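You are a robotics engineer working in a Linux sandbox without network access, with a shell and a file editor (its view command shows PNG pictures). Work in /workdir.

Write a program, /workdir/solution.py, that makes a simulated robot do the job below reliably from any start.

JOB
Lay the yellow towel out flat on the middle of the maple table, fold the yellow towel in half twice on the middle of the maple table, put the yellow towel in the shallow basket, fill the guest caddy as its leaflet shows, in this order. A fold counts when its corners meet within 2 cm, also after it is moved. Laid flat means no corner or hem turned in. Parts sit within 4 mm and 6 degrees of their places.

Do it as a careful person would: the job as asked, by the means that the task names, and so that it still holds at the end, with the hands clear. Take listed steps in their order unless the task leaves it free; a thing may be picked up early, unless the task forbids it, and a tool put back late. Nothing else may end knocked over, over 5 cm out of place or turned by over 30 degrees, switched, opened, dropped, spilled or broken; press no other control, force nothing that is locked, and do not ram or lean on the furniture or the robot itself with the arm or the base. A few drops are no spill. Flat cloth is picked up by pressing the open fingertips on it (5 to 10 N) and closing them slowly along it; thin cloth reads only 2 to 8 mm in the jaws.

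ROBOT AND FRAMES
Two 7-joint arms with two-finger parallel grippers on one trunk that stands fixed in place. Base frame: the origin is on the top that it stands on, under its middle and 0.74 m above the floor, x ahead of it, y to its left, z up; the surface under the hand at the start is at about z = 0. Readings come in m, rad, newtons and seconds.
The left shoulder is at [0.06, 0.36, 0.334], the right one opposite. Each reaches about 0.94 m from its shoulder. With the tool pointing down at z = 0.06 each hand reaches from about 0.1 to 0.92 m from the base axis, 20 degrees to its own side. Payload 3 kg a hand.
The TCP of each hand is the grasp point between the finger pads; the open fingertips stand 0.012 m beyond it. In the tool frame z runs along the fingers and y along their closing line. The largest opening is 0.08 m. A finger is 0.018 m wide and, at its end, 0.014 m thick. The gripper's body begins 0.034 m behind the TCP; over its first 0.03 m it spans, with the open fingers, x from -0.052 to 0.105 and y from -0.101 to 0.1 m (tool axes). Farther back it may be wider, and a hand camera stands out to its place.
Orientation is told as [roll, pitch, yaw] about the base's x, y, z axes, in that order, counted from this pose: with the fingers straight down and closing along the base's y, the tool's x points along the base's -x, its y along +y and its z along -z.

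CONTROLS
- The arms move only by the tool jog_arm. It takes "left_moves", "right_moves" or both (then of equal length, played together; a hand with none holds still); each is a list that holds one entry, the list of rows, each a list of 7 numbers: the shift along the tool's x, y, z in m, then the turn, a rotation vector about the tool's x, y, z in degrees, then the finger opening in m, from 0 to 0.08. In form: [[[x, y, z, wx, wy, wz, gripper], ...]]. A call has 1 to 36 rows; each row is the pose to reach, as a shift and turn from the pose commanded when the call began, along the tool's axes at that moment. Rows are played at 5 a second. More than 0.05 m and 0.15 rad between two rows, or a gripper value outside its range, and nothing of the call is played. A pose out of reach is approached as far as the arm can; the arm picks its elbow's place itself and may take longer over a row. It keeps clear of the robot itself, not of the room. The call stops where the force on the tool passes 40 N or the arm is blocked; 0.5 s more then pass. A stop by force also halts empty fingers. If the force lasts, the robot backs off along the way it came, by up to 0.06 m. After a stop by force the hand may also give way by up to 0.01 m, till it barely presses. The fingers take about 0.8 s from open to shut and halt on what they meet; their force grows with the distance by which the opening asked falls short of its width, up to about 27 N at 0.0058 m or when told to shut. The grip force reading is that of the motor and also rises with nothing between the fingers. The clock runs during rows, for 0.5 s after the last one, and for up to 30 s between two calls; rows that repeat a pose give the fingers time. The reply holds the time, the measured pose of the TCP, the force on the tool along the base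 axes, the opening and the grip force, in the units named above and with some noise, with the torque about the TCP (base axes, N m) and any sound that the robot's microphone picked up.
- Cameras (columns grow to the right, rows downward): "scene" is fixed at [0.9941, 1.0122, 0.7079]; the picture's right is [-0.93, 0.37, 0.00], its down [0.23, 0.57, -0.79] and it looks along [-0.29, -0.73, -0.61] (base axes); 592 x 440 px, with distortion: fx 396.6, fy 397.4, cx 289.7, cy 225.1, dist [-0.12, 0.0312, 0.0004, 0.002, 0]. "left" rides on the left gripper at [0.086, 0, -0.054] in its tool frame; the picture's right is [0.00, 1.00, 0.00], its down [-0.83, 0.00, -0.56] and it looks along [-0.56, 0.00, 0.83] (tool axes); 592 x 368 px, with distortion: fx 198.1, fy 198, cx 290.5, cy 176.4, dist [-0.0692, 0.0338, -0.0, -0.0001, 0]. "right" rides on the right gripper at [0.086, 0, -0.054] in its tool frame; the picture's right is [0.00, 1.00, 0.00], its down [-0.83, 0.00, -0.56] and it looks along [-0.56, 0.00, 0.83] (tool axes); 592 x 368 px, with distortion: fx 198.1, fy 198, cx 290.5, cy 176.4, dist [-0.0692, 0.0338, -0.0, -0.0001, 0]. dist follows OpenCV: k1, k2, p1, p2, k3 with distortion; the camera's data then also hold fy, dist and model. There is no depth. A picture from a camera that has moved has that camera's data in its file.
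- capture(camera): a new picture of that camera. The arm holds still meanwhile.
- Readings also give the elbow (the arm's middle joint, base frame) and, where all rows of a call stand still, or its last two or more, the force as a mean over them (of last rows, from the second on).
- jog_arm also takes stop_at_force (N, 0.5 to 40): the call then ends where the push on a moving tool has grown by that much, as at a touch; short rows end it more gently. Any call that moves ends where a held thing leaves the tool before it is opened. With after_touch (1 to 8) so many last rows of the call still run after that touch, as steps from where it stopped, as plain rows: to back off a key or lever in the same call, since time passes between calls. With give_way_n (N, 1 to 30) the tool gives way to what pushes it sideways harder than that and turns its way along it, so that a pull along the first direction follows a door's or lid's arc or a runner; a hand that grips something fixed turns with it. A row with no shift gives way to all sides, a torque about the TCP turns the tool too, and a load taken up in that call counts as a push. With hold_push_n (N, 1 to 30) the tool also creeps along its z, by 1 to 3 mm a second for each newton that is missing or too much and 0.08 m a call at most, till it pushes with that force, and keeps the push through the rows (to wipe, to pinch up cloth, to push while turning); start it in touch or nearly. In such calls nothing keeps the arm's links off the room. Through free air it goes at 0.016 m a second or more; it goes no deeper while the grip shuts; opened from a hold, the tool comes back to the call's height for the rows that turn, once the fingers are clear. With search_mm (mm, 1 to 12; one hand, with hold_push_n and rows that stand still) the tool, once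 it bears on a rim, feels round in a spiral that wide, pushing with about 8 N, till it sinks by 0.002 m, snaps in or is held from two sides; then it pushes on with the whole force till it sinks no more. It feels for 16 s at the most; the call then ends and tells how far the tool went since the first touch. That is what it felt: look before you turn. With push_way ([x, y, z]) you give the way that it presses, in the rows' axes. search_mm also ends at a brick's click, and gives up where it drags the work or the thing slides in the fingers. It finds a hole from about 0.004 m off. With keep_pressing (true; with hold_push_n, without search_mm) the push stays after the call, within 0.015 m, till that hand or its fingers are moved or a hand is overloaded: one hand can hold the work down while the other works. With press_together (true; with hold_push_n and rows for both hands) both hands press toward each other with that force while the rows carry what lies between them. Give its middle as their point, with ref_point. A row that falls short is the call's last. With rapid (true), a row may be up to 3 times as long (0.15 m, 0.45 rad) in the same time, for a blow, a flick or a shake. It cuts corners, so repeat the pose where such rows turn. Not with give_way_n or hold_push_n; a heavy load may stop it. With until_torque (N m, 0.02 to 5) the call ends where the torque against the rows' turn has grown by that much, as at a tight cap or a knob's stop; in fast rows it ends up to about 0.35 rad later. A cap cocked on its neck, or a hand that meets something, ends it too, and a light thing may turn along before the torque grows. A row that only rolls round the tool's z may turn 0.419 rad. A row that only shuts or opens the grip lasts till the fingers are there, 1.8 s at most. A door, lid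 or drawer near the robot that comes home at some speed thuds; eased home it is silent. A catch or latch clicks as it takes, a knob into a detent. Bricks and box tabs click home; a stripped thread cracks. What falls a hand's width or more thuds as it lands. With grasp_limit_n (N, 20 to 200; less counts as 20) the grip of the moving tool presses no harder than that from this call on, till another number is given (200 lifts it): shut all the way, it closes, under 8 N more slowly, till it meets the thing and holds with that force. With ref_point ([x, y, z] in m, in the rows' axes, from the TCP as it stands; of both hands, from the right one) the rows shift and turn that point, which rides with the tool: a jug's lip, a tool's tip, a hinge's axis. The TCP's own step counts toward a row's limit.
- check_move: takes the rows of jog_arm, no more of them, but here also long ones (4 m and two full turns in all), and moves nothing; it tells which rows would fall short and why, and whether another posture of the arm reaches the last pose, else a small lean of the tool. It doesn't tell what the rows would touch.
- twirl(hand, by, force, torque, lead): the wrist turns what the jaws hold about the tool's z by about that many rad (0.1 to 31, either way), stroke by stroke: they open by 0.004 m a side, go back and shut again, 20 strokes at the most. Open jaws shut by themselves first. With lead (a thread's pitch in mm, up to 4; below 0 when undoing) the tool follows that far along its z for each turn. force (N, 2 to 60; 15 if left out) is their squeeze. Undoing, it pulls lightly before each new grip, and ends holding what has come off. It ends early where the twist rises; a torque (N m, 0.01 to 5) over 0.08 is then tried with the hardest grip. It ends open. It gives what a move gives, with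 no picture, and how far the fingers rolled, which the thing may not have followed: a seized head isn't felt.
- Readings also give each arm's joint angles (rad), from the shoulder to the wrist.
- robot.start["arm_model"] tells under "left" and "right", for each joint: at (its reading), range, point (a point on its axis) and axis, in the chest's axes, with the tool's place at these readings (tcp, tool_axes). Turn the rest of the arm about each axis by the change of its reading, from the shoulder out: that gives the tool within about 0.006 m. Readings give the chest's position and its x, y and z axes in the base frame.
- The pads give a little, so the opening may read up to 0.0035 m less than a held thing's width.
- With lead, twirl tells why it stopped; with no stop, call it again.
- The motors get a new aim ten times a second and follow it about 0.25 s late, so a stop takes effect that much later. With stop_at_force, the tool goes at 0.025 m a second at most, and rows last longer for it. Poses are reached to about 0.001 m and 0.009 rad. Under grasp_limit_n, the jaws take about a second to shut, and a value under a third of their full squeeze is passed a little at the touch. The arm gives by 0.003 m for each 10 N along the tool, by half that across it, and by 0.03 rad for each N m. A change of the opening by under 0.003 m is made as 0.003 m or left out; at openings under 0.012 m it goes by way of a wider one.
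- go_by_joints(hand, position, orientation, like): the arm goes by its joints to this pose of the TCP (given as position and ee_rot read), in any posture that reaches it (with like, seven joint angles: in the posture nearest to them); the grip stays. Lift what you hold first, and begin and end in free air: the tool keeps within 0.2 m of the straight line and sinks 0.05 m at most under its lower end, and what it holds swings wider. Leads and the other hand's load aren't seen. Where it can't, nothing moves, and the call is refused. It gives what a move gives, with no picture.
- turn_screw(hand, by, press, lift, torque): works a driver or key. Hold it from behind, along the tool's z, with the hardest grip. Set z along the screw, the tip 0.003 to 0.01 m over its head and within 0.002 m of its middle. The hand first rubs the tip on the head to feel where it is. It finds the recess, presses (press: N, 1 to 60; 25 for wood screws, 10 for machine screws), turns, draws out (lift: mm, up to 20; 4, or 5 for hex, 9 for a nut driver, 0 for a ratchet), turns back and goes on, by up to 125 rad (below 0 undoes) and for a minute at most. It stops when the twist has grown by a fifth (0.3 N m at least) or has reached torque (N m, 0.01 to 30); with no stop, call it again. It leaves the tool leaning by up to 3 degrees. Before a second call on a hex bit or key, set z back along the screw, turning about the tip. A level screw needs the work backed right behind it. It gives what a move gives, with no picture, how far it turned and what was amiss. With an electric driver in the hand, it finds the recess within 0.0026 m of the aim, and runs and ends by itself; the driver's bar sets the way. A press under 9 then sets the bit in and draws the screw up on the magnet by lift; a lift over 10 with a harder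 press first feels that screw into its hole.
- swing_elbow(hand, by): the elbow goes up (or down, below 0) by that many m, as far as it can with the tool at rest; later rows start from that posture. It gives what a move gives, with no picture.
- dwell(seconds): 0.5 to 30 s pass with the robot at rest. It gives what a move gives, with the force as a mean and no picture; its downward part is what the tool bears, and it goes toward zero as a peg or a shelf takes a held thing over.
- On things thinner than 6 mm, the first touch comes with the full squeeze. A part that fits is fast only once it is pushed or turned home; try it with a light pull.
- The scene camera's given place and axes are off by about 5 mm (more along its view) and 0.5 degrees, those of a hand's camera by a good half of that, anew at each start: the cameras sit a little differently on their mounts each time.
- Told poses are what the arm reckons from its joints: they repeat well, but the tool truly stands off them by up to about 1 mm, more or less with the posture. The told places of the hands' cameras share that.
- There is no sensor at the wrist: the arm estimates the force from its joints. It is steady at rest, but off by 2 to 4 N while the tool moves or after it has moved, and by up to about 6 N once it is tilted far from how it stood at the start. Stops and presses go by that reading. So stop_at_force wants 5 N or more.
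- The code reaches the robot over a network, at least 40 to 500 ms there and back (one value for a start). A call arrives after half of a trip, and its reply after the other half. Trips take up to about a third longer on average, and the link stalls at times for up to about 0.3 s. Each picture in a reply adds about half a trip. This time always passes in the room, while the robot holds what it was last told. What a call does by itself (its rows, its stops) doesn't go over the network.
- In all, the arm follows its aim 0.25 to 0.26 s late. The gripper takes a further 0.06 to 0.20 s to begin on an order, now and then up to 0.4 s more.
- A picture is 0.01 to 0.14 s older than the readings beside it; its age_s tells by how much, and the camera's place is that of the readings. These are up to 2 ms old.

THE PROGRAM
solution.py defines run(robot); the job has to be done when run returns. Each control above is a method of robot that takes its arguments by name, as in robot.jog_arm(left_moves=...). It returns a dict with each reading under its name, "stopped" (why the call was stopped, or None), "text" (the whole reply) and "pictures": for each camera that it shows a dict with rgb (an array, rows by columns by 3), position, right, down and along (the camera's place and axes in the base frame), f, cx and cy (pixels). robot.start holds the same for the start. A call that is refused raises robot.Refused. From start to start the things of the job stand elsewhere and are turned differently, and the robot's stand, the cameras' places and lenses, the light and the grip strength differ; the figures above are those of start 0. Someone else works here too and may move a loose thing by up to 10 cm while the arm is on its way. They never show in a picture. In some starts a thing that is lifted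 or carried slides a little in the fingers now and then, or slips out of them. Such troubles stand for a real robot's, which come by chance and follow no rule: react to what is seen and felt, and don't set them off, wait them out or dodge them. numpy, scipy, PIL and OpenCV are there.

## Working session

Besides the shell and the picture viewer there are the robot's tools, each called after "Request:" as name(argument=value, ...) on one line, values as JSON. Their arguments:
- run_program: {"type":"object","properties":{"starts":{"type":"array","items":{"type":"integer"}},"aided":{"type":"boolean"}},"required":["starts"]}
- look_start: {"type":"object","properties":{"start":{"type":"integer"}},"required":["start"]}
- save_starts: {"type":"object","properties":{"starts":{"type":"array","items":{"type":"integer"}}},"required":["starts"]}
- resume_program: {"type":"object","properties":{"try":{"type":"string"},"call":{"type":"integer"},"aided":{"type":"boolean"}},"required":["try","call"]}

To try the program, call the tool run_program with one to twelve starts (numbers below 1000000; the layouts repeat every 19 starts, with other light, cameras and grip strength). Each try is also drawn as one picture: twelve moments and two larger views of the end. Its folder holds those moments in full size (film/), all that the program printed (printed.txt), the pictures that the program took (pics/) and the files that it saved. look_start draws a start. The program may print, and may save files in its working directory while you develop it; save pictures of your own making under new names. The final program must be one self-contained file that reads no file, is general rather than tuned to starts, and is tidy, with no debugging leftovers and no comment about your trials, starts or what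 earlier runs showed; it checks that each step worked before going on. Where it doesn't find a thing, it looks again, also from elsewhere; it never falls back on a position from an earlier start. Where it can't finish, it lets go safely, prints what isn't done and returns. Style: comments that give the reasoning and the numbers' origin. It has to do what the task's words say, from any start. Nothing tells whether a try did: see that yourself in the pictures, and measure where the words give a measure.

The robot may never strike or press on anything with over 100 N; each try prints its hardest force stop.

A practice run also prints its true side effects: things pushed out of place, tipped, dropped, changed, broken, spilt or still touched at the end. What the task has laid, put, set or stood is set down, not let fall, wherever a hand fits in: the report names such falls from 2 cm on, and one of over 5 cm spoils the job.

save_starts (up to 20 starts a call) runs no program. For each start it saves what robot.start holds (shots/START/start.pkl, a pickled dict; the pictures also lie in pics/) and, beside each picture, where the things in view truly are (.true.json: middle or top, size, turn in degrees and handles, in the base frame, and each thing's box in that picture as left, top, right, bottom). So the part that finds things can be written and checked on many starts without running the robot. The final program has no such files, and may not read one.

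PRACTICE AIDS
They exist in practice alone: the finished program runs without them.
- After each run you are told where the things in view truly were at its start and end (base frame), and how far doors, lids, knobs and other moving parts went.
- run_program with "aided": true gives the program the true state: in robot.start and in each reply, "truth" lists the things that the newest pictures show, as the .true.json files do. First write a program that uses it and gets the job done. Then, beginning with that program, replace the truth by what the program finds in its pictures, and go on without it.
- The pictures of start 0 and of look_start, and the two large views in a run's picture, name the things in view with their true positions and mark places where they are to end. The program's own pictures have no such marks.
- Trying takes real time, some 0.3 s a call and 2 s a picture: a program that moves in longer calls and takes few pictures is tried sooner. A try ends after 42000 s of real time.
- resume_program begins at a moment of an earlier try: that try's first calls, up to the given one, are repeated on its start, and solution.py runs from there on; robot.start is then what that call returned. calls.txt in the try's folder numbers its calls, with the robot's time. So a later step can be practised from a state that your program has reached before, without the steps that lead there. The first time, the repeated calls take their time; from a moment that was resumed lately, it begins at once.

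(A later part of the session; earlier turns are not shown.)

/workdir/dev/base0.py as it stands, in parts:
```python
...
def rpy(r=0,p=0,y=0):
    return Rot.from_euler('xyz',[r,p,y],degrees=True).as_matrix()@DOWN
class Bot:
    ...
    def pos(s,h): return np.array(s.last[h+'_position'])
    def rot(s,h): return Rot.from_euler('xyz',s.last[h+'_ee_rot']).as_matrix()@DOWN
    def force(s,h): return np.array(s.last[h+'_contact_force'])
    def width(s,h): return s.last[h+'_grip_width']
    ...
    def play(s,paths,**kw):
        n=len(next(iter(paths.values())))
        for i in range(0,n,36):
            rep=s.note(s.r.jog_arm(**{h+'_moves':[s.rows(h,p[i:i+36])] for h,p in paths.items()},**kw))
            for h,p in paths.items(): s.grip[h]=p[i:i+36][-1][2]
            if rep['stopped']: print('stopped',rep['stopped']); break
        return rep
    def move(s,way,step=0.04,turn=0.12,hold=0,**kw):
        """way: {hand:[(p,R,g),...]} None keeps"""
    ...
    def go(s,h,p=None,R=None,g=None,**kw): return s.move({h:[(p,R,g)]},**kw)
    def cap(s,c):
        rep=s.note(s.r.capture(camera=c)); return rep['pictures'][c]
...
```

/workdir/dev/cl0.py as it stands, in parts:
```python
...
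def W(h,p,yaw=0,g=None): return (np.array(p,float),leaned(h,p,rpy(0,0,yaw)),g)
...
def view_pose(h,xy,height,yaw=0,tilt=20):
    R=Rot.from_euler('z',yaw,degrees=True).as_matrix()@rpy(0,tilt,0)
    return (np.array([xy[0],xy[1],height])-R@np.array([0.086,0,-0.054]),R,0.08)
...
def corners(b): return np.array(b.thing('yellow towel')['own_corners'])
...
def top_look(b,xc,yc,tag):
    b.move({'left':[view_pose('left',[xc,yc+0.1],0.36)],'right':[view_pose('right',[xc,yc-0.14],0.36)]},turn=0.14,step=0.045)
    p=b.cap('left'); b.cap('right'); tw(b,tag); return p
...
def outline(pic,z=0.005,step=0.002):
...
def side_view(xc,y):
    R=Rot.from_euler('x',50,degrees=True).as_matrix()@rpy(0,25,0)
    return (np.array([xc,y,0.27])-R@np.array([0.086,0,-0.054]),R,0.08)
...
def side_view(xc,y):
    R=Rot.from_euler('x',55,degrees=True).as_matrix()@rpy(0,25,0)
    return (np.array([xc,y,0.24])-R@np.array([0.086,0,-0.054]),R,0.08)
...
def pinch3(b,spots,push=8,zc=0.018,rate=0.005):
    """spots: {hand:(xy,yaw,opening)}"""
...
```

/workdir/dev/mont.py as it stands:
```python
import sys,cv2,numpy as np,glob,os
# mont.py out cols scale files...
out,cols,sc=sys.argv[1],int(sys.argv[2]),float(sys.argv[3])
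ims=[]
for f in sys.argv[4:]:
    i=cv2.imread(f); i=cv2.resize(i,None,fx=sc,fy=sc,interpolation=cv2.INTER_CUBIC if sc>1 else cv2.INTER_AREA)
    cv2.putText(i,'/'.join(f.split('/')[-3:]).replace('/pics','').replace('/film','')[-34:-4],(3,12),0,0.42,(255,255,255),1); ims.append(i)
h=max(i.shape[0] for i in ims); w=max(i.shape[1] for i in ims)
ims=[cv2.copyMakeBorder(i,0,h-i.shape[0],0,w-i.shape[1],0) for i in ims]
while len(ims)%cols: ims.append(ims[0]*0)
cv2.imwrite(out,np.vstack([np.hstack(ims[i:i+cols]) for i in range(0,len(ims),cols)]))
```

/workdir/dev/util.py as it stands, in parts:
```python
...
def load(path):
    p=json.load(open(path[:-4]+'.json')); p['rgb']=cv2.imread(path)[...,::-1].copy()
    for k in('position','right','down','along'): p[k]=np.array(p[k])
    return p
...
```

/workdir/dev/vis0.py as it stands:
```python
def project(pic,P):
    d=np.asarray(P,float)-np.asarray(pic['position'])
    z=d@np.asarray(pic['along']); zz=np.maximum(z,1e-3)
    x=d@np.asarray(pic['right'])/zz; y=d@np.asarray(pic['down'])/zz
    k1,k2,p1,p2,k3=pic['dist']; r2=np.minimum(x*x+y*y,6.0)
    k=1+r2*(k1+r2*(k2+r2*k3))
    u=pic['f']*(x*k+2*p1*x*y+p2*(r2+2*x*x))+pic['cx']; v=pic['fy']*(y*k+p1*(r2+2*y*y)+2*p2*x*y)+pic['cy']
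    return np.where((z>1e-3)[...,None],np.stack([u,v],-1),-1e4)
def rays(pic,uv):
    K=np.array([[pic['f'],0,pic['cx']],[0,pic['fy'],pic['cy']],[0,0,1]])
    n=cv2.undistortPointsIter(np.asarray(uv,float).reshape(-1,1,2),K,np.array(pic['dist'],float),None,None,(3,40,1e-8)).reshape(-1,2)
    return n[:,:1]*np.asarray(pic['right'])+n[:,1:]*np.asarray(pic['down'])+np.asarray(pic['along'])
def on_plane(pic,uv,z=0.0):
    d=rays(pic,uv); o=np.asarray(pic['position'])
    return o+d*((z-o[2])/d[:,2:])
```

```bash
cd /workdir; tail -5 runs/014_start11/calls.txt | tr '\n' ';'; python3 - <<'E'
import pickle,json,glob
f=sorted(glob.glob('/workdir/shots/11/pics/*scene.true.json'))[0]
t=json.load(open(f)); t=t['things'] if isinstance(t,dict) else t
print([x for x in t if 'towel' in x['name']][0])
E
cat > dev/e10.py <<'E'
def run(robot):
    global T0; T0=time.time()
    try: run2(robot)
    except SystemError as e: print(e)
def unpinch(b,hands,g=0.05,up=0.07):
    b.move({h:[(None,None,g),(b.pos(h)+[0,0,up],None,g)] for h in hands},step=0.035)
_tw=tw
def tw(b,tag=''):
    b.cap('scene'); _tw(b,tag)
def run2(robot):
    b=Bot(robot); yc=0.265
    tw(b); c=corners(b)[:,:2]; m=c.mean(0)-[0.068,0]; print(m)
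    b.move({'right':[side_view(0.5,-0.1)],'left':[W('left',[*m,0.12],0,0.056)]},turn=0.14)
    pinch3(b,{'left':(m,0,0.056)},rate=0.009,zc=0.024); b.cap('left'); tw(b,'pinch mid2')
    b.go('left',b.pos('left')+[0,0,0.22],hold=2);  b.cap('right'); b.cap('left'); tw(b,'hang mid2')
    L=0.212; y0=0.10
    b.move({'right':[W('right',[0.5,-0.25,0.3])],'left':[([m[0],y0,0.24],None,None)]},hold=2)
    b.move({'left':[([m[0],y0+h,z],None,None) for h,z in [(0,L+0.006),(0.10,L-0.008),(0.16,L-0.035),(0.30,0.05),(0.32,0.034)]]},step=0.03); b.cap('left'); tw(b,'lay2')
    unpinch(b,('left',)); top_look(b,0.54,yc,'fold2?')
E
cat dev/base0.py dev/vis0.py dev/cl0.py dev/e10.py > solution.py
```

```text
85 184.1 s jog_arm;86 187.6 s jog_arm;87 187.8 s capture;88 188.0 s capture;89 188.2 s capture;{'name': 'yellow towel', 'centre': [0.537, 0.279, 0.022], 'corners': [[0.505, 0.401, 0.01], [0.46, 0.223, 0.025], [0.605, 0.188, 0.01], [0.629, 0.339, 0.005]], 'top_z': 0.071, 'own_corners': [[0.521, 0.218, 0.003], [0.447, 0.337, 0.004], [0.51, 0.342, 0.041], [0.593, 0.185, 0.003]], 'lies_open': 0.29, 'box': [352, 164, 369, 203]}
```

Request:
resume_program(try="014_start11", call=89, aided=true)

```text
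start 11: the program ran to its end; ended at 213 s after 19 calls; force stops 0; side effects: none; picture: runs/015_start11/film.png
truly, at the start (base frame, m): yellow towel middle [0.537, 0.279, 0.022], its own corners [[0.521, 0.218, 0.003], [0.447, 0.337, 0.004], [0.51, 0.342, 0.041], [0.593, 0.185, 0.003]], 29% lying open; middle of the maple table top [0.46, 0.28, 0.0], turned 90.0 degrees; towel basket top [0.489, 0.637, 0.008], turned 93.0 degrees; bamboo guest caddy middle [0.644, -0.125, 0.008], turned 87.0 degrees; mini shampoo middle [0.403, -0.013, 0.043], turned 95.0 degrees; mini lotion middle [0.418, -0.168, 0.043], turned 95.0 degrees; mini body wash middle [0.408, -0.062, 0.043], turned 95.0 degrees; votive candle middle [0.413, -0.115, 0.025], turned 95.0 degrees; round guest dish middle [0.474, -0.02, 0.015], turned 95.0 degrees; guest cup middle [0.486, -0.149, 0.039], turned 95.0 degrees; round guest soap middle [0.482, -0.086, 0.015], turned 95.0 degrees; gray toiletry tray middle [0.447, -0.087, 0.007], turned 95.0 degrees; shallow basket middle [0.489, 0.637, 0.023], turned 93.0 degrees
truly, at the end (base frame, m): yellow towel middle [0.512, 0.336, 0.014], its own corners [[0.544, 0.228, 0.003], [0.555, 0.218, 0.005], [0.579, 0.225, 0.01], [0.546, 0.246, 0.003]], 28% lying open; middle of the maple table top [0.46, 0.28, 0.0], turned 90.0 degrees; towel basket top [0.489, 0.637, 0.008], turned 93.0 degrees; bamboo guest caddy middle [0.644, -0.125, 0.008], turned 87.0 degrees; mini shampoo middle [0.403, -0.013, 0.043], turned 95.0 degrees; mini lotion middle [0.418, -0.168, 0.043], turned 95.0 degrees; mini body wash middle [0.408, -0.062, 0.043], turned 95.0 degrees; votive candle middle [0.413, -0.115, 0.025], turned 95.0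 degrees; round guest dish middle [0.474, -0.02, 0.015], turned 95.0 degrees; guest cup middle [0.486, -0.149, 0.039], turned 95.0 degrees; round guest soap middle [0.482, -0.086, 0.015], turned 95.0 degrees; gray toiletry tray middle [0.447, -0.087, 0.007], turned 95.0 degrees; shallow basket middle [0.489, 0.637, 0.023], turned 93.0 degrees; guest caddy leaflet middle [0.215, 0.01, 0.133], turned 98.0 degrees
 t=188/2 [[574,472,4],[578,63,3],[582,63,10],[581,470,9]] 0.5 w 0.0799 0.0799
[0.5108 0.267 ]
  closed 3.4s [0.0239 0.5   ] [0.0195 8.2    0.0085]
pinch mid2 t=197/70 [[566,459,4],[573,71,3],[578,71,10],[570,458,9]] 0.45 w 0.0085 0.0799
hang mid2 t=200/111 [[553,271,23],[563,253,22],[586,246,37],[553,284,31]] 0.08 w 0.0081 0.0799
lay2 t=207/187 [[544,228,3],[555,219,5],[578,225,11],[546,246,3]] 0.27 w 0.0081 0.0799
fold2? t=212/220 [[544,228,3],[555,218,5],[579,225,10],[546,246,3]] 0.28 w 0.0795 0.0799
```

```bash
cd /workdir; python3 dev/mont.py v/a.png 3 1.0 $(ls runs/015_start11/pics/*.png | tail -11 | sed -n '1,1p;3,9p;10p'); tail -20 runs/015_start11/calls.txt | tr '\n' ';'
```

```text
89 188.2 s capture;90 188.4 s capture;91 191.6 s jog_arm;92 193.8 s jog_arm;93 197.2 s jog_arm;94 197.4 s capture;95 197.6 s capture;96 199.9 s jog_arm;97 200.0 s capture;98 200.2 s capture;99 200.4 s capture;100 203.3 s jog_arm;101 207.2 s jog_arm;102 207.3 s capture;103 207.5 s capture;104 209.3 s jog_arm;105 212.1 s jog_arm;106 212.2 s capture;107 212.4 s capture;108 212.6 s capture;
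```

View /workdir/v/a.png

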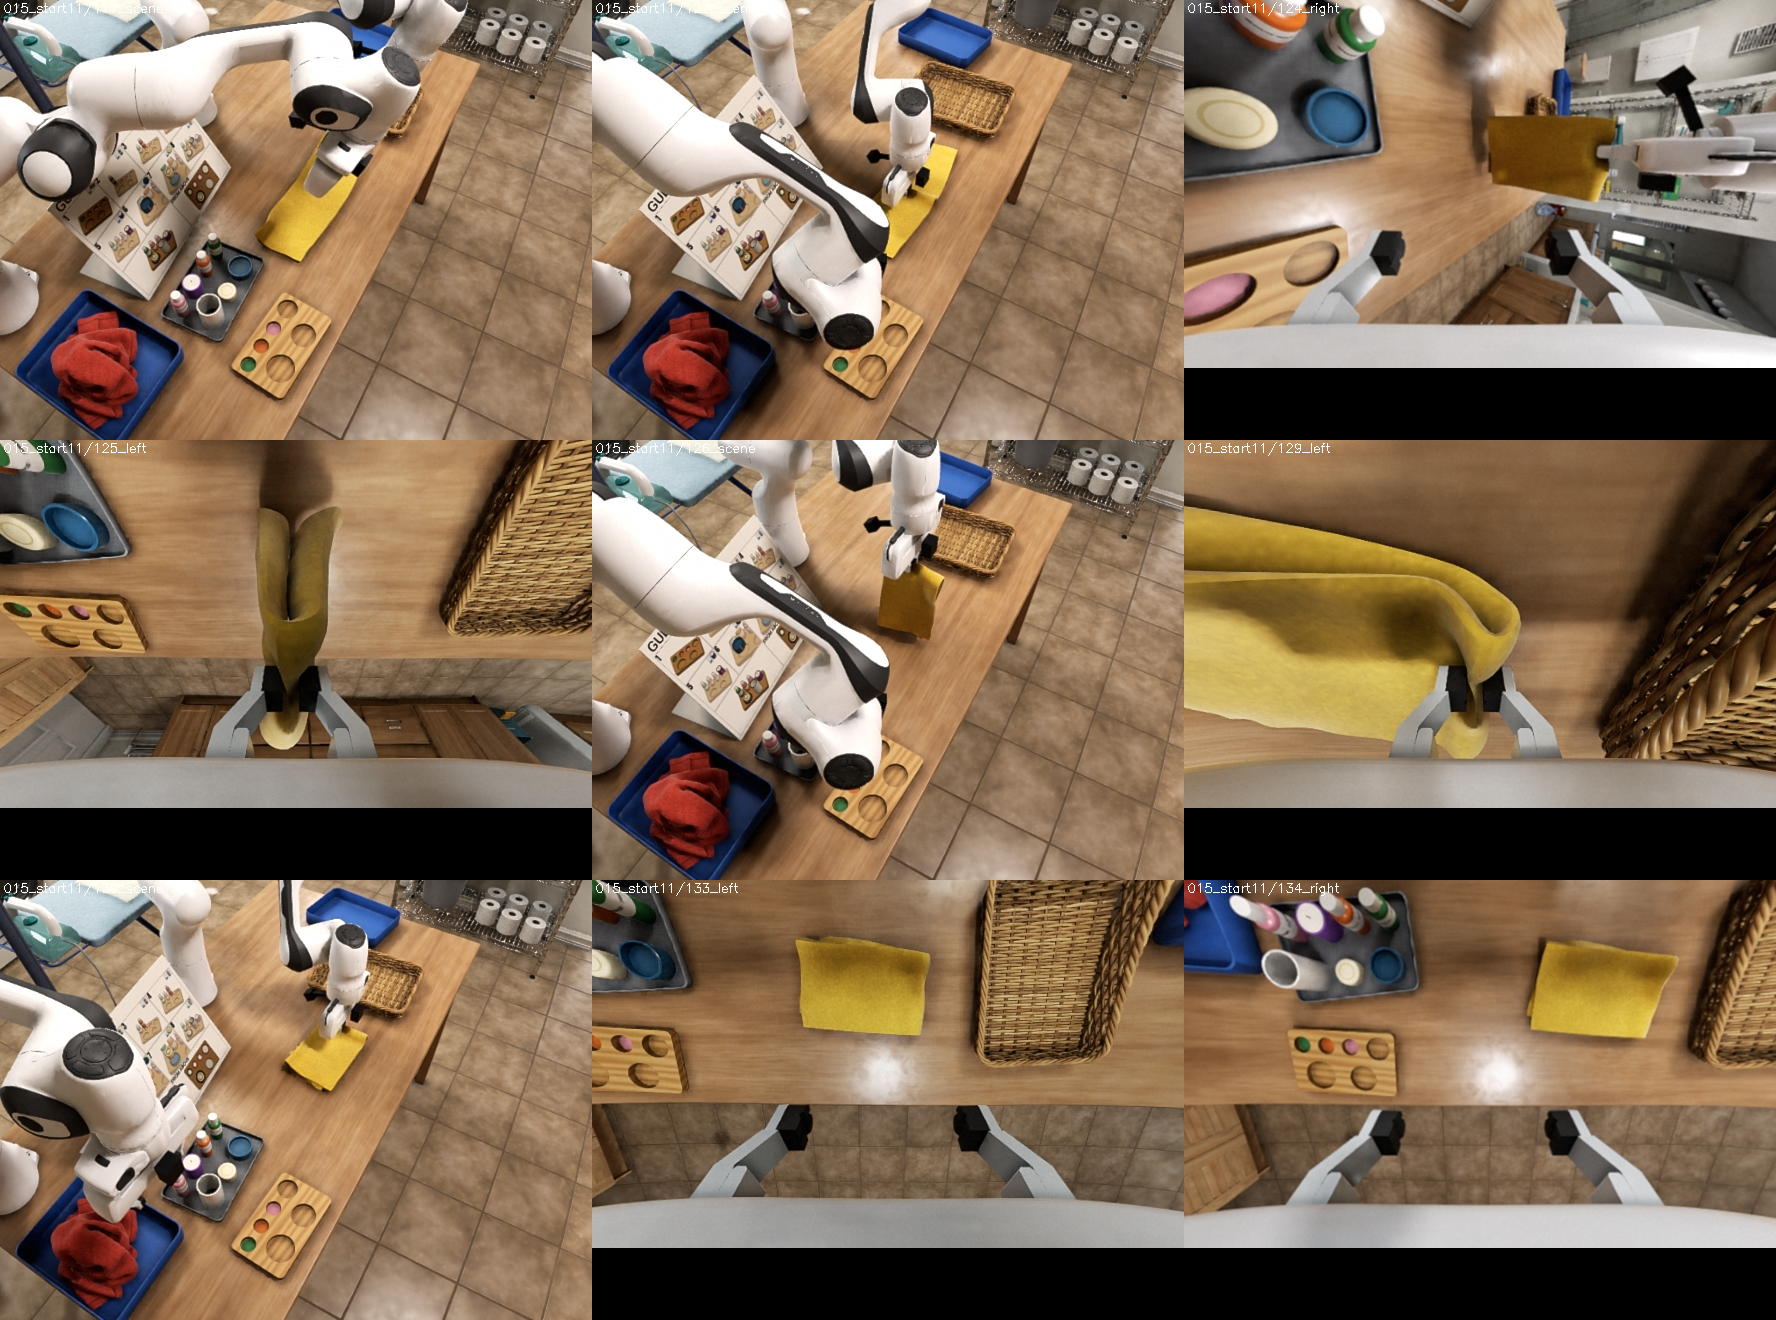

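```bash
cd /workdir; cat >> dev/cl0.py <<'E'
def unpinch(b,hands,g=0.05,up=0.07):
    b.move({h:[(None,None,g),(b.pos(h)+[0,0,up],None,g)] for h in hands},step=0.035)
_tw=tw
def tw(b,tag=''):
    b.cap('scene'); _tw(b,tag)
def run(robot):
    global T0; T0=time.time()
    try: run2(robot)
    except SystemError as e: print(e)
E
cat > dev/e11.py <<'E'
def run2(robot):
    b=Bot(robot); yc=0.265
    tw(b); c=corners(b)[:,:2]; m=(c[0]+c[3])/2-[0.066,0.018]; print(m)
    R=Rot.from_euler('x',50,degrees=True).as_matrix()@rpy(0,25,0)
    b.move({'right':[(np.array([0.52,0.05,0.22])-R@np.array([0.086,0,-0.054]),R,0.08)],'left':[W('left',[*m,0.12],90,0.075)]},turn=0.14)
    pinch3(b,{'left':(m,90,0.075)},rate=0.006,zc=0.022,push=9); b.cap('left'); b.cap('right'); tw(b,'pinch end')
    b.go('left',b.pos('left')+[0,-0.02,0.10],hold=2);  b.cap('right'); b.cap('left'); tw(b,'lift')
    b.move({'right':[W('right',[0.5,-0.25,0.3])],'left':[([m[0],0.3,0.30],None,None)]})
    b.move({'left':[([m[0],0.3,0.45],None,None)]},hold=2); b.cap('left'); tw(b,'hang')
E
cat dev/base0.py dev/vis0.py dev/cl0.py dev/e11.py > solution.py
```

```text
(no output)
```

Request:
resume_program(try="014_start11", call=89, aided=true)

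```text
start 11: the program ran to its end; ended at 212 s after 15 calls; force stops 0; side effects: fingertip towel is still touched; picture: runs/016_start11/film.png
truly, at the start (base frame, m): yellow towel middle [0.537, 0.279, 0.022], its own corners [[0.521, 0.218, 0.003], [0.447, 0.337, 0.004], [0.51, 0.342, 0.041], [0.593, 0.185, 0.003]], 29% lying open; middle of the maple table top [0.46, 0.28, 0.0], turned 90.0 degrees; towel basket top [0.489, 0.637, 0.008], turned 93.0 degrees; bamboo guest caddy middle [0.644, -0.125, 0.008], turned 87.0 degrees; mini shampoo middle [0.403, -0.013, 0.043], turned 95.0 degrees; mini lotion middle [0.418, -0.168, 0.043], turned 95.0 degrees; mini body wash middle [0.408, -0.062, 0.043], turned 95.0 degrees; votive candle middle [0.413, -0.115, 0.025], turned 95.0 degrees; round guest dish middle [0.474, -0.02, 0.015], turned 95.0 degrees; guest cup middle [0.486, -0.149, 0.039], turned 95.0 degrees; round guest soap middle [0.482, -0.086, 0.015], turned 95.0 degrees; gray toiletry tray middle [0.447, -0.087, 0.007], turned 95.0 degrees; shallow basket middle [0.489, 0.637, 0.023], turned 93.0 degrees
truly, at the end (base frame, m): yellow towel middle [0.51, 0.267, 0.282], its own corners [[0.517, 0.326, 0.398], [0.542, 0.301, 0.073], [0.545, 0.296, 0.083], [0.528, 0.319, 0.407]], 9% lying open; middle of the maple table top [0.46, 0.28, 0.0], turned 90.0 degrees; towel basket top [0.489, 0.637, 0.008], turned 93.0 degrees; bamboo guest caddy middle [0.644, -0.125, 0.008], turned 87.0 degrees; mini shampoo middle [0.403, -0.013, 0.043], turned 95.0 degrees; mini lotion middle [0.418, -0.168, 0.043], turned 95.0 degrees; mini body wash middle [0.408, -0.062, 0.043], turned 95.0 degrees; votive candle middle [0.413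, -0.115, 0.025], turned 95.0 degrees; round guest dish middle [0.474, -0.02, 0.015], turned 95.0 degrees; guest cup middle [0.486, -0.149, 0.039], turned 95.0 degrees; round guest soap middle [0.482, -0.086, 0.015], turned 95.0 degrees; red t-shirt middle [0.347, -0.361, 0.036], its own corners (two of the hem, then the upper outer ends) [[0.426, -0.357, 0.005], [0.354, -0.365, 0.005], [0.298, -0.263, 0.005], [0.402, -0.438, 0.005]], the middle of its top edge [0.263, -0.338, 0.009], 20% lying open; small wash tub middle [0.35, -0.352, 0.023], turned 90.0 degrees; gray toiletry tray middle [0.447, -0.087, 0.007], turned 95.0 degrees; guest caddy leaflet middle [0.215, 0.01, 0.133], turned 98.0 degrees
 t=188/1 [[574,472,4],[578,63,3],[582,63,10],[581,470,9]] 0.5 w 0.0799 0.0799
[0.5115 0.453 ]
  closed 10.5s [0.0216 3.5   ] [0.0195 9.8    0.0089]
pinch end t=204/154 [[546,473,3],[579,64,3],[583,64,10],[551,470,8]] 0.45 w 0.0089 0.0799
lift t=206/185 [[515,459,66],[582,77,3],[586,77,10],[529,451,74]] 0.41 w 0.0085 0.0799
hang t=212/245 [[518,326,398],[546,324,77],[550,317,87],[528,319,407]] 0.08 w 0.0085 0.0799
```

```bash
cd /workdir; python3 dev/mont.py v/a.png 3 1.0 $(ls runs/016_start11/pics/*.png | tail -8 | sed -n '1,2p;4,5p;7,8p'); tail -3 runs/016_start11/calls.txt | tr '\n' ';'
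```

```text
102 211.5 s jog_arm;103 211.6 s capture;104 211.8 s capture;
```

View /workdir/v/a.png

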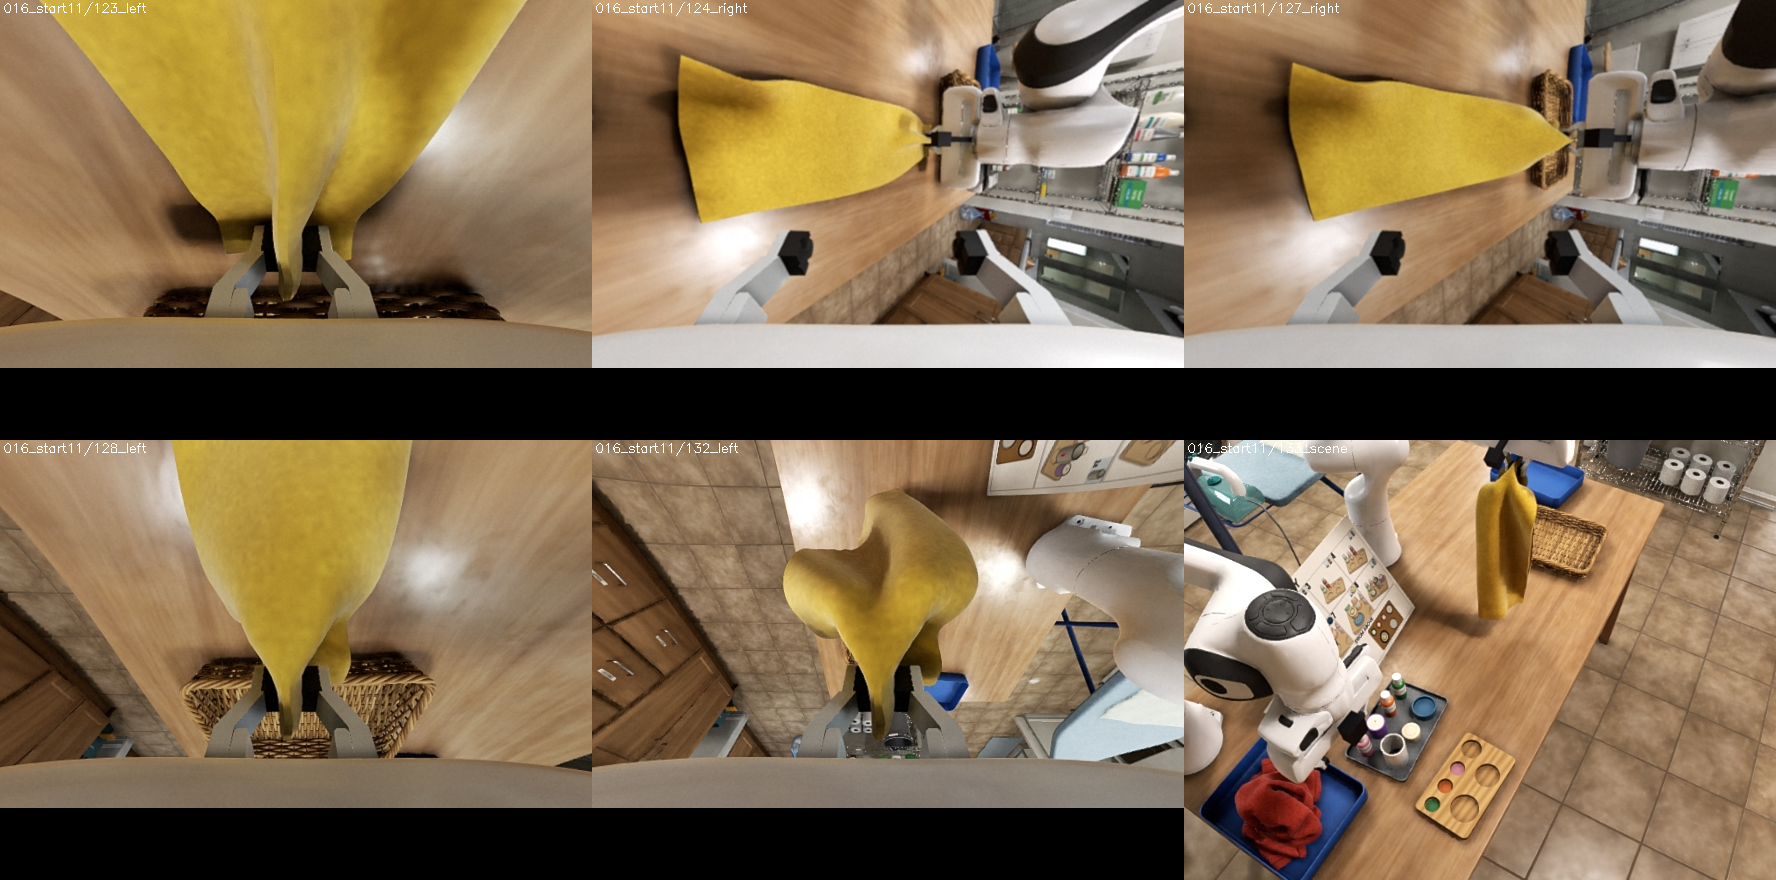

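```bash
cd /workdir; cat > dev/e12.py <<'E'
def run2(robot):
    b=Bot(robot); yc=0.265
    tw(b); c=corners(b)[:,:2]; m=c.mean(0)-[0.060,0]; print(m)
    b.move({'right':[side_view(0.5,-0.1)],'left':[W('left',[*m,0.12],0,0.078)]},turn=0.14)
    pinch3(b,{'left':(m,0,0.078)},rate=0.007,zc=0.022,push=9); b.cap('left'); tw(b,'pinch mid2')
    b.go('left',b.pos('left')+[0,0,0.21],hold=3);  b.cap('right'); b.cap('left'); tw(b,'hang mid2')
    L=0.205; y0=0.08
    b.move({'left':[([m[0],y0,0.23],None,None)]},hold=3); tw(b,'hang')
    b.move({'left':[([m[0],y0+h,z],None,None) for h,z in [(0,L+0.006),(0.10,L-0.008),(0.16,L-0.035),(0.29,0.055),(0.31,0.038)]]},step=0.03); b.cap('left'); tw(b,'lay2')
    p=b.pos('left')
    b.move({'left':[(p+[0,0.008,0],None,0.025),(p+[0,0.016,0],None,0.04)]}); b.cap('left'); tw(b,'open')
    b.move({'left':[(p+[0,0.065,-0.004],None,0.04)]},step=0.012); b.cap('left'); tw(b,'wipe')
    b.move({'left':[(b.pos('left')+[0,0,0.06],None,0.04),view_pose('left',[0.55,0.28],0.22)]},turn=0.14); b.cap('left'); tw(b,'fold2?')
E
cat dev/base0.py dev/vis0.py dev/cl0.py dev/e12.py > solution.py
```

```text
(no output)
```

Request:
resume_program(try="014_start11", call=89, aided=true)

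```text
start 11: the program ran to its end; ended at 219 s after 24 calls; force stops 0; side effects: none; picture: runs/017_start11/film.png
truly, at the start (base frame, m): yellow towel middle [0.537, 0.279, 0.022], its own corners [[0.521, 0.218, 0.003], [0.447, 0.337, 0.004], [0.51, 0.342, 0.041], [0.593, 0.185, 0.003]], 29% lying open; middle of the maple table top [0.46, 0.28, 0.0], turned 90.0 degrees; towel basket top [0.489, 0.637, 0.008], turned 93.0 degrees; bamboo guest caddy middle [0.644, -0.125, 0.008], turned 87.0 degrees; mini shampoo middle [0.403, -0.013, 0.043], turned 95.0 degrees; mini lotion middle [0.418, -0.168, 0.043], turned 95.0 degrees; mini body wash middle [0.408, -0.062, 0.043], turned 95.0 degrees; votive candle middle [0.413, -0.115, 0.025], turned 95.0 degrees; round guest dish middle [0.474, -0.02, 0.015], turned 95.0 degrees; guest cup middle [0.486, -0.149, 0.039], turned 95.0 degrees; round guest soap middle [0.482, -0.086, 0.015], turned 95.0 degrees; gray toiletry tray middle [0.447, -0.087, 0.007], turned 95.0 degrees; shallow basket middle [0.489, 0.637, 0.023], turned 93.0 degrees
truly, at the end (base frame, m): yellow towel middle [0.525, 0.336, 0.013], its own corners [[0.561, 0.214, 0.003], [0.589, 0.237, 0.005], [0.594, 0.236, 0.011], [0.579, 0.267, 0.003]], 27% lying open; middle of the maple table top [0.46, 0.28, 0.0], turned 90.0 degrees; bamboo guest caddy middle [0.644, -0.125, 0.008], turned 87.0 degrees; mini shampoo middle [0.403, -0.013, 0.043], turned 95.0 degrees; mini lotion middle [0.418, -0.168, 0.043], turned 95.0 degrees; mini body wash middle [0.408, -0.062, 0.043], turned 95.0 degrees; votive candle middle [0.413, -0.115, 0.025], turned 95.0 degrees; round guest dish middle [0.474, -0.02, 0.015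], turned 95.0 degrees; guest cup middle [0.486, -0.149, 0.039], turned 95.0 degrees; round guest soap middle [0.482, -0.086, 0.015], turned 95.0 degrees; gray toiletry tray middle [0.447, -0.087, 0.007], turned 95.0 degrees; guest caddy leaflet middle [0.215, 0.01, 0.133], turned 98.0 degrees; shallow basket middle [0.489, 0.637, 0.023], turned 93.0 degrees; red t-shirt middle [0.347, -0.361, 0.036], its own corners (two of the hem, then the upper outer ends) [[0.426, -0.357, 0.005], [0.354, -0.365, 0.005], [0.298, -0.263, 0.005], [0.402, -0.438, 0.005]], the middle of its top edge [0.263, -0.338, 0.009], 20% lying open; small wash tub middle [0.35, -0.352, 0.023], turned 90.0 degrees
 t=188/1 [[574,472,4],[578,63,3],[582,63,10],[581,470,9]] 0.5 w 0.0799 0.0799
[0.5188 0.267 ]
  closed 10.2s [0.0222 2.1   ] [0.0188 8.8    0.0096]
pinch mid2 t=203/117 [[573,447,4],[576,90,3],[580,90,10],[581,444,8]] 0.41 w 0.0096 0.0799
hang mid2 t=206/157 [[567,279,18],[590,263,42],[597,252,46],[579,288,39]] 0.08 w 0.0096 0.0799
hang t=209/183 [[566,77,19],[590,71,44],[599,58,49],[576,92,41]] 0.09 w 0.0096 0.0799
lay2 t=213/226 [[560,205,3],[587,224,6],[592,220,12],[578,259,3]] 0.24 w 0.0096 0.0799
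open t=214/245 [[561,210,3],[587,228,6],[593,224,11],[578,263,3]] 0.27 w 0.0396 0.0799
wipe t=216/265 [[561,214,3],[589,237,5],[593,236,11],[579,267,3]] 0.27 w 0.0396 0.0799
fold2? t=219/279 [[561,214,3],[589,237,5],[594,236,11],[579,267,3]] 0.27 w 0.0795 0.0799
```

```bash
cd /workdir; python3 dev/mont.py v/a.png 3 1.0 $(ls runs/017_start11/pics/*.png | tail -16 | grep -v scene | tail -7 | sed 5d); tail -22 runs/017_start11/calls.txt | tr '\n' ';'
```

```text
92 192.8 s jog_arm;93 203.0 s jog_arm;94 203.1 s capture;95 203.3 s capture;96 205.8 s jog_arm;97 205.9 s capture;98 206.2 s capture;99 206.4 s capture;100 208.7 s jog_arm;101 208.8 s capture;102 212.6 s jog_arm;103 212.7 s capture;104 212.9 s capture;105 214.0 s jog_arm;106 214.2 s capture;107 214.3 s capture;108 216.1 s jog_arm;109 216.2 s capture;110 216.4 s capture;111 218.8 s jog_arm;112 218.9 s capture;113 219.1 s capture;
```

View /workdir/v/a.png

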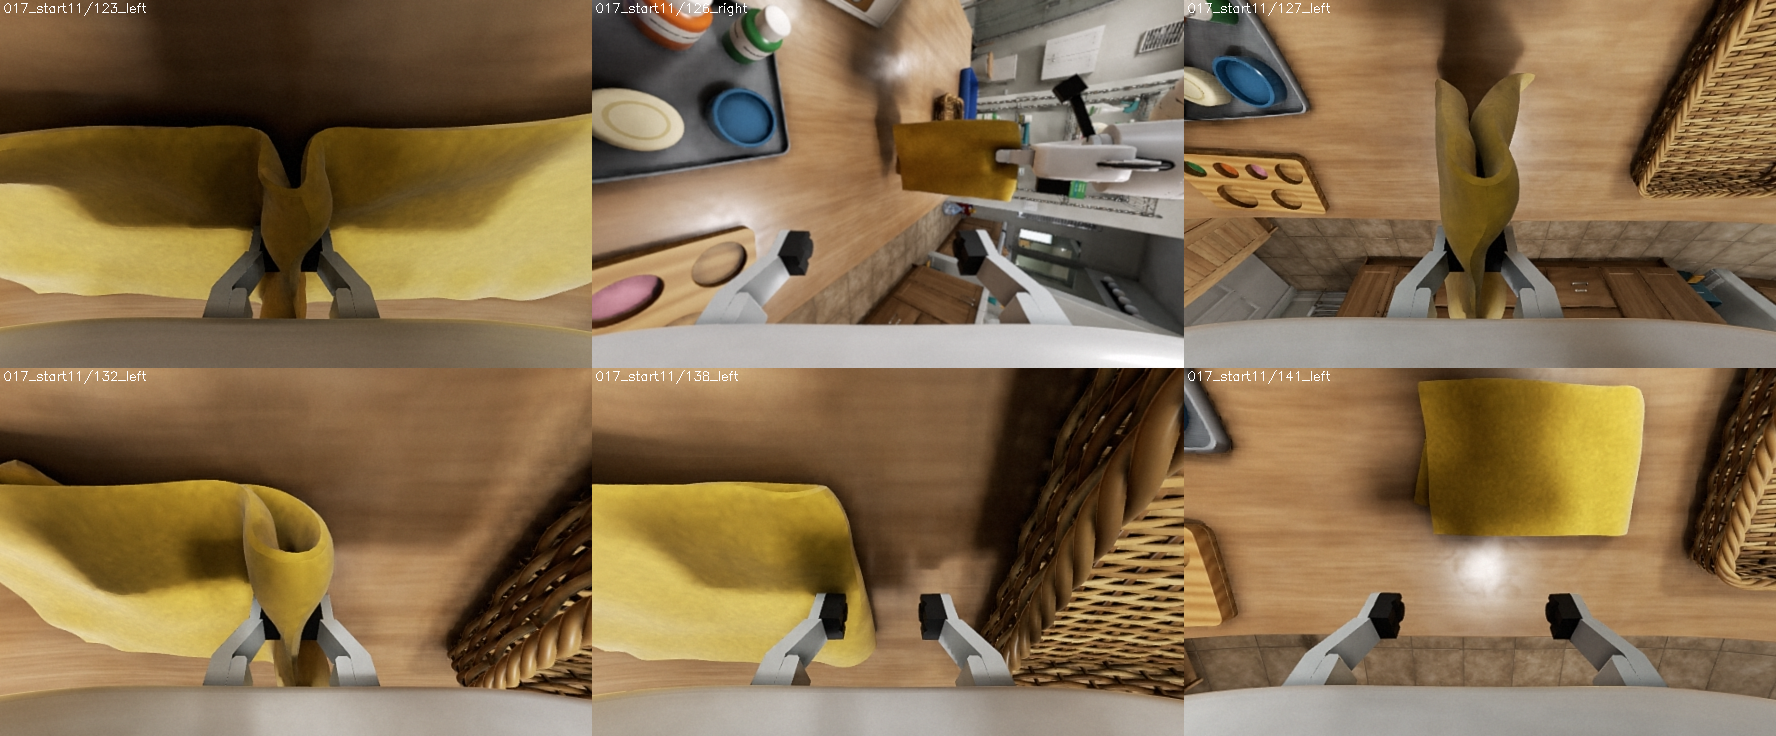

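```bash
cd /workdir; cat > dev/e13.py <<'E'
def RX(a): return Rot.from_euler('x',a,degrees=True).as_matrix()
def run2(robot):
    b=Bot(robot); yc=0.265
    tw(b); c=corners(b)[:,:2]; m=(c[1]+c[2])/2+[-0.066,0.036]; print(m); x=m[0]
    b.move({'right':[W('right',[0.5,-0.3,0.3])],'left':[W('left',[*m,0.12],0,0.056)]},turn=0.14)
    pinch3(b,{'left':(m,0,0.056)},rate=0.007,zc=0.022,push=9); b.cap('left'); tw(b,'pinch end')
    R0=rpy(0,0,0); y0=0.10; L=0.357
    b.move({'left':[([x,m[1]+0.02,0.10],R0,None),([x,0.22,0.30],RX(-50)@R0,None),([x,0.22,0.40],RX(-90)@R0,None),([x,y0,0.385],None,None)]},hold=3,turn=0.14); b.cap('left'); tw(b,'hang')
    c=corners(b); L=b.pos('left')[2]-c[[0,3],2].min(); print(L)
    b.move({'left':[([x,y0+h,L-d],RX(a)@R0,None) for h,d,a in [(0,-0.008,-90),(0.12,0.008,-90),(0.18,0.035,-90),(0.26,0.10,-70),(0.31,0.16,-30)]]},step=0.03); tw(b,'half')
    c=corners(b); e=c[[0,3],:2].mean(0)+[-0.066,0.03]
    b.move({'left':[([x,e[1]+0.16,0.15],R0,None),([e[0],e[1]+0.10,0.12],R0,None),([e[0],e[1]+0.03,0.06],R0,None),([e[0],e[1],0.04],R0,None)]},step=0.025); b.cap('left'); tw(b,'over')
    unpinch(b,('left',),0.056)
    b.move({'left':[view_pose('left',[0.55,0.28],0.22)]},turn=0.14); b.cap('left'); tw(b,'fold2?')
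E
cat dev/base0.py dev/vis0.py dev/cl0.py dev/e13.py > solution.py
```

```text
(no output)
```

Request:
resume_program(try="014_start11", call=89, aided=true)

```text
start 11: the program ran to its end; ended at 218 s after 18 calls; force stops 0; side effects: none; picture: runs/018_start11/film.png
truly, at the start (base frame, m): yellow towel middle [0.537, 0.279, 0.022], its own corners [[0.521, 0.218, 0.003], [0.447, 0.337, 0.004], [0.51, 0.342, 0.041], [0.593, 0.185, 0.003]], 29% lying open; middle of the maple table top [0.46, 0.28, 0.0], turned 90.0 degrees; towel basket top [0.489, 0.637, 0.008], turned 93.0 degrees; bamboo guest caddy middle [0.644, -0.125, 0.008], turned 87.0 degrees; mini shampoo middle [0.403, -0.013, 0.043], turned 95.0 degrees; mini lotion middle [0.418, -0.168, 0.043], turned 95.0 degrees; mini body wash middle [0.408, -0.062, 0.043], turned 95.0 degrees; votive candle middle [0.413, -0.115, 0.025], turned 95.0 degrees; round guest dish middle [0.474, -0.02, 0.015], turned 95.0 degrees; guest cup middle [0.486, -0.149, 0.039], turned 95.0 degrees; round guest soap middle [0.482, -0.086, 0.015], turned 95.0 degrees; gray toiletry tray middle [0.447, -0.087, 0.007], turned 95.0 degrees; shallow basket middle [0.489, 0.637, 0.023], turned 93.0 degrees
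truly, at the end (base frame, m): yellow towel middle [0.496, 0.267, 0.018], its own corners [[0.572, 0.16, 0.003], [0.544, 0.214, 0.015], [0.549, 0.187, 0.02], [0.549, 0.172, 0.003]], 25% lying open; middle of the maple table top [0.46, 0.28, 0.0], turned 90.0 degrees; bamboo guest caddy middle [0.644, -0.125, 0.008], turned 87.0 degrees; mini shampoo middle [0.403, -0.013, 0.043], turned 95.0 degrees; mini lotion middle [0.418, -0.168, 0.043], turned 95.0 degrees; mini body wash middle [0.408, -0.062, 0.043], turned 95.0 degrees; votive candle middle [0.413, -0.115, 0.025], turned 95.0 degrees; round guest dish middle [0.474, -0.02, 0.015], turned 95.0 degrees; guest cup middle [0.486, -0.149, 0.039], turned 95.0 degrees; round guest soap middle [0.482, -0.086, 0.015], turned 95.0 degrees; red t-shirt middle [0.347, -0.361, 0.036], its own corners (two of the hem, then the upper outer ends) [[0.426, -0.357, 0.005], [0.354, -0.365, 0.005], [0.298, -0.263, 0.005], [0.402, -0.438, 0.005]], the middle of its top edge [0.263, -0.338, 0.009], 20% lying open; small wash tub middle [0.35, -0.352, 0.023], turned 90.0 degrees; gray toiletry tray middle [0.447, -0.087, 0.007], turned 95.0 degrees; shallow basket middle [0.489, 0.637, 0.023], turned 93.0 degrees
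 t=188/2 [[574,472,4],[578,63,3],[582,63,10],[581,470,9]] 0.5 w 0.0799 0.0799
[0.514 0.099]
stopped stopped in row 8 (left hand): the held thing left the tool; the commanded pose is now the measured one
  closed 3.6s [0.0226 1.2   ] [0.0202 5.6    0.0215]
pinch end t=198/80 [[575,458,4],[569,61,3],[574,56,20],[583,455,8]] 0.48 w 0.0215 0.0799
hang t=204/154 [[557,34,16],[574,69,411],[583,85,406],[541,40,25]] 0.09 w 0.007 0.0799
0.36769999999999997
half t=209/212 [[565,166,3],[578,375,184],[585,387,196],[539,178,3]] 0.26 w 0.0067 0.0799
over t=212/266 [[568,144,3],[541,199,13],[542,165,15],[545,158,3]] 0.24 w 0.0063 0.0799
fold2? t=217/309 [[572,160,3],[544,214,15],[549,187,20],[549,172,3]] 0.25 w 0.0799 0.0799
```

```bash
cd /workdir; python3 dev/mont.py v/a.png 3 1.0 $(ls runs/018_start11/pics/*.png | tail -9 | sed -n '1p;3,7p;8p' | sed 6d); tail -18 runs/018_start11/calls.txt | tr '\n' ';'
```

```text
90 188.4 s capture;91 192.3 s jog_arm;92 194.5 s jog_arm;93 198.1 s jog_arm;94 198.2 s capture;95 198.4 s capture;96 203.6 s jog_arm;97 203.8 s capture;98 204.0 s capture;99 208.7 s jog_arm;100 208.8 s capture;101 212.4 s jog_arm;102 212.5 s capture;103 212.7 s capture;104 215.6 s jog_arm;105 217.0 s jog_arm;106 217.2 s capture;107 217.4 s capture;
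```

View /workdir/v/a.png

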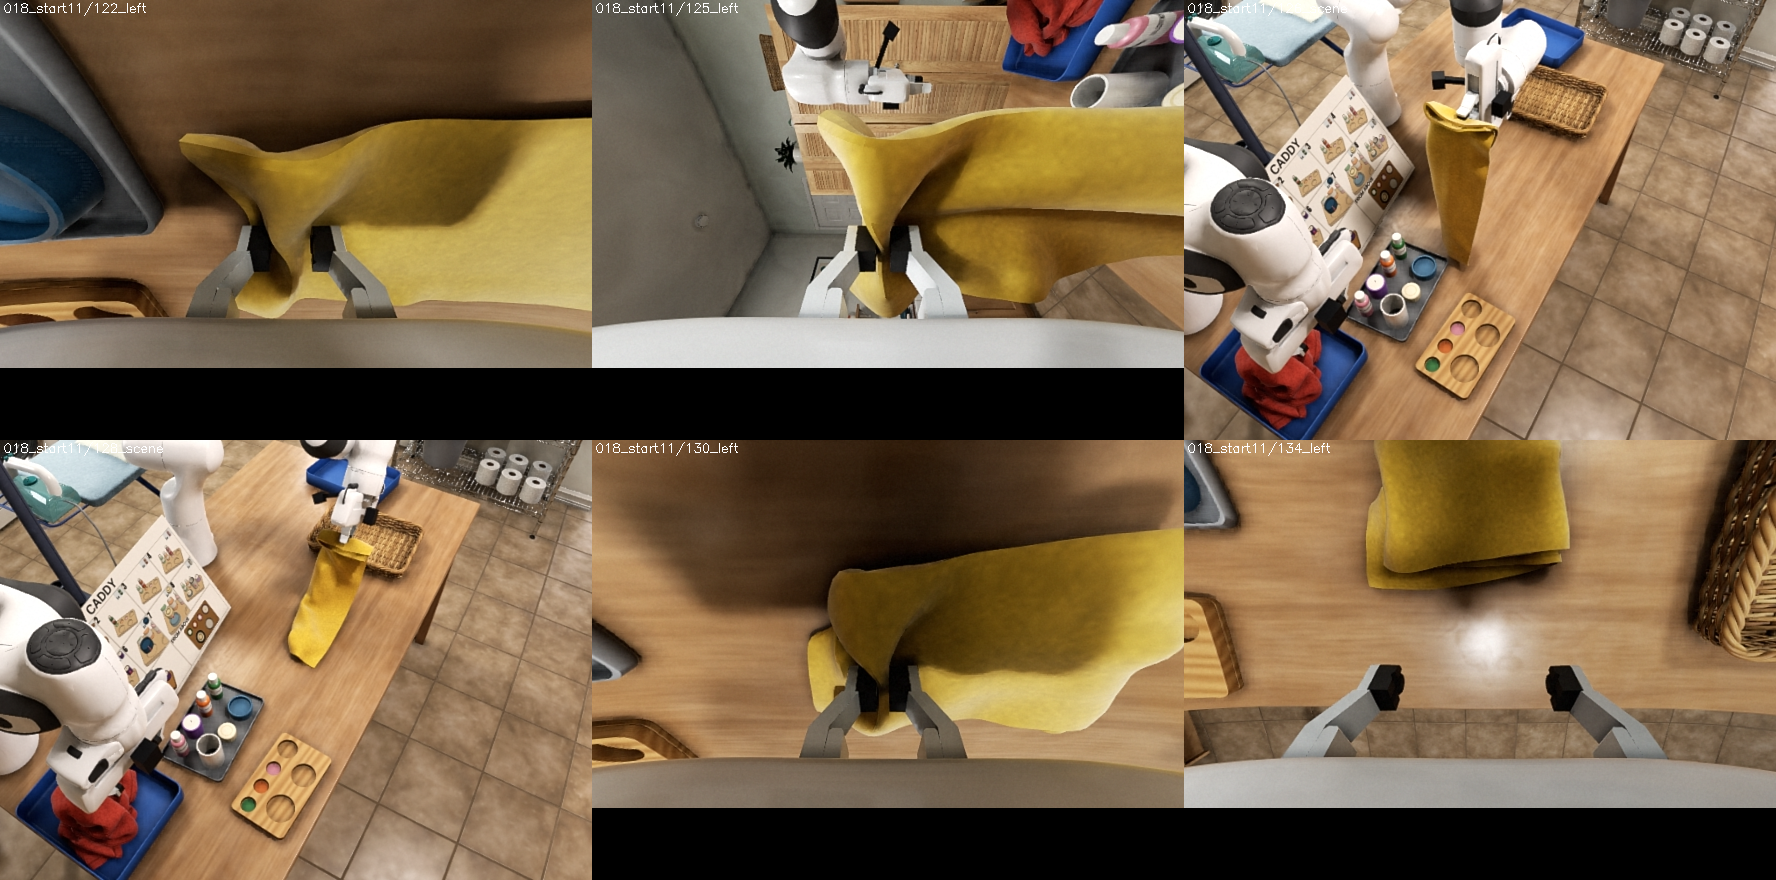

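```bash
cd /workdir; cat >> dev/cl0.py <<'E'
def RX(a): return Rot.from_euler('x',a,degrees=True).as_matrix()
def RY(a): return Rot.from_euler('y',a,degrees=True).as_matrix()
def RZ(a): return Rot.from_euler('z',a,degrees=True).as_matrix()
def squeeze(b,hands,o,push=9,rate=0.007,way=None):
    kw=dict(hold_push_n=push)
    if way is not None: kw['push_way']=[float(v) for v in way]
    t=b.last['time']; first=3
    for k in range(5):
        n=max(1,int(o/rate))
        rep=b.play({h:[(b.pos(h),b.rot(h),o)]*first+[(b.pos(h),b.rot(h),o*(1-(i+1)/n)) for i in range(n)] for h in hands},**kw)
        if not rep['stopped']: break
        o=max(b.width(h) for h in hands); first=0
    print('  closed %.1fs'%(b.last['time']-t),np.array([(b.pos(h)[2],b.force(h)[2],b.width(h)) for h in hands]).ravel())
E
cat > dev/e14.py <<'E'
def run2(robot):
    b=Bot(robot)
    b.move({'left':[view_pose('left',[0.52,0.34],0.22)],'right':[W('right',[0.5,-0.25,0.3])]},turn=0.14); P=outline(b.cap('left'),0.02); tw(b)
    yc=P[np.abs(P[:,0]-0.51)<0.02,1].max(); x=0.51; print(yc)
    R=RX(-8)@rpy(0,0,0); y=yc-0.026
    b.move({'left':[([x,y,0.07],R,0.07),([x,y,0.035],R,0.07),([x,y,0.026],R,0.07)]},turn=0.14); b.cap('left')
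    squeeze(b,('left',),0.07); b.cap('left'); tw(b,'pinch')
    b.move({'left':[([x,y+0.04,0.085],None,None),([x,0.58,0.085],None,None)]},step=0.02); b.cap('left'); tw(b,'rim')
    b.move({'left':[([x,0.66,0.085],None,None)]},step=0.02); tw(b,'rim2')
    b.move({'left':[([x,0.71,0.06],None,None),([x,0.715,0.04],None,None)]},step=0.02); b.cap('left'); tw(b,'in')
    b.move({'left':[([x,0.70,0.04],None,0.045),([x,0.70,0.11],None,0.045),view_pose('left',[0.52,0.63],0.22)]},turn=0.14); b.cap('left'); tw(b,'end')
E
cat dev/base0.py dev/vis0.py dev/cl0.py dev/e14.py > solution.py
```

```text
(no output)
```

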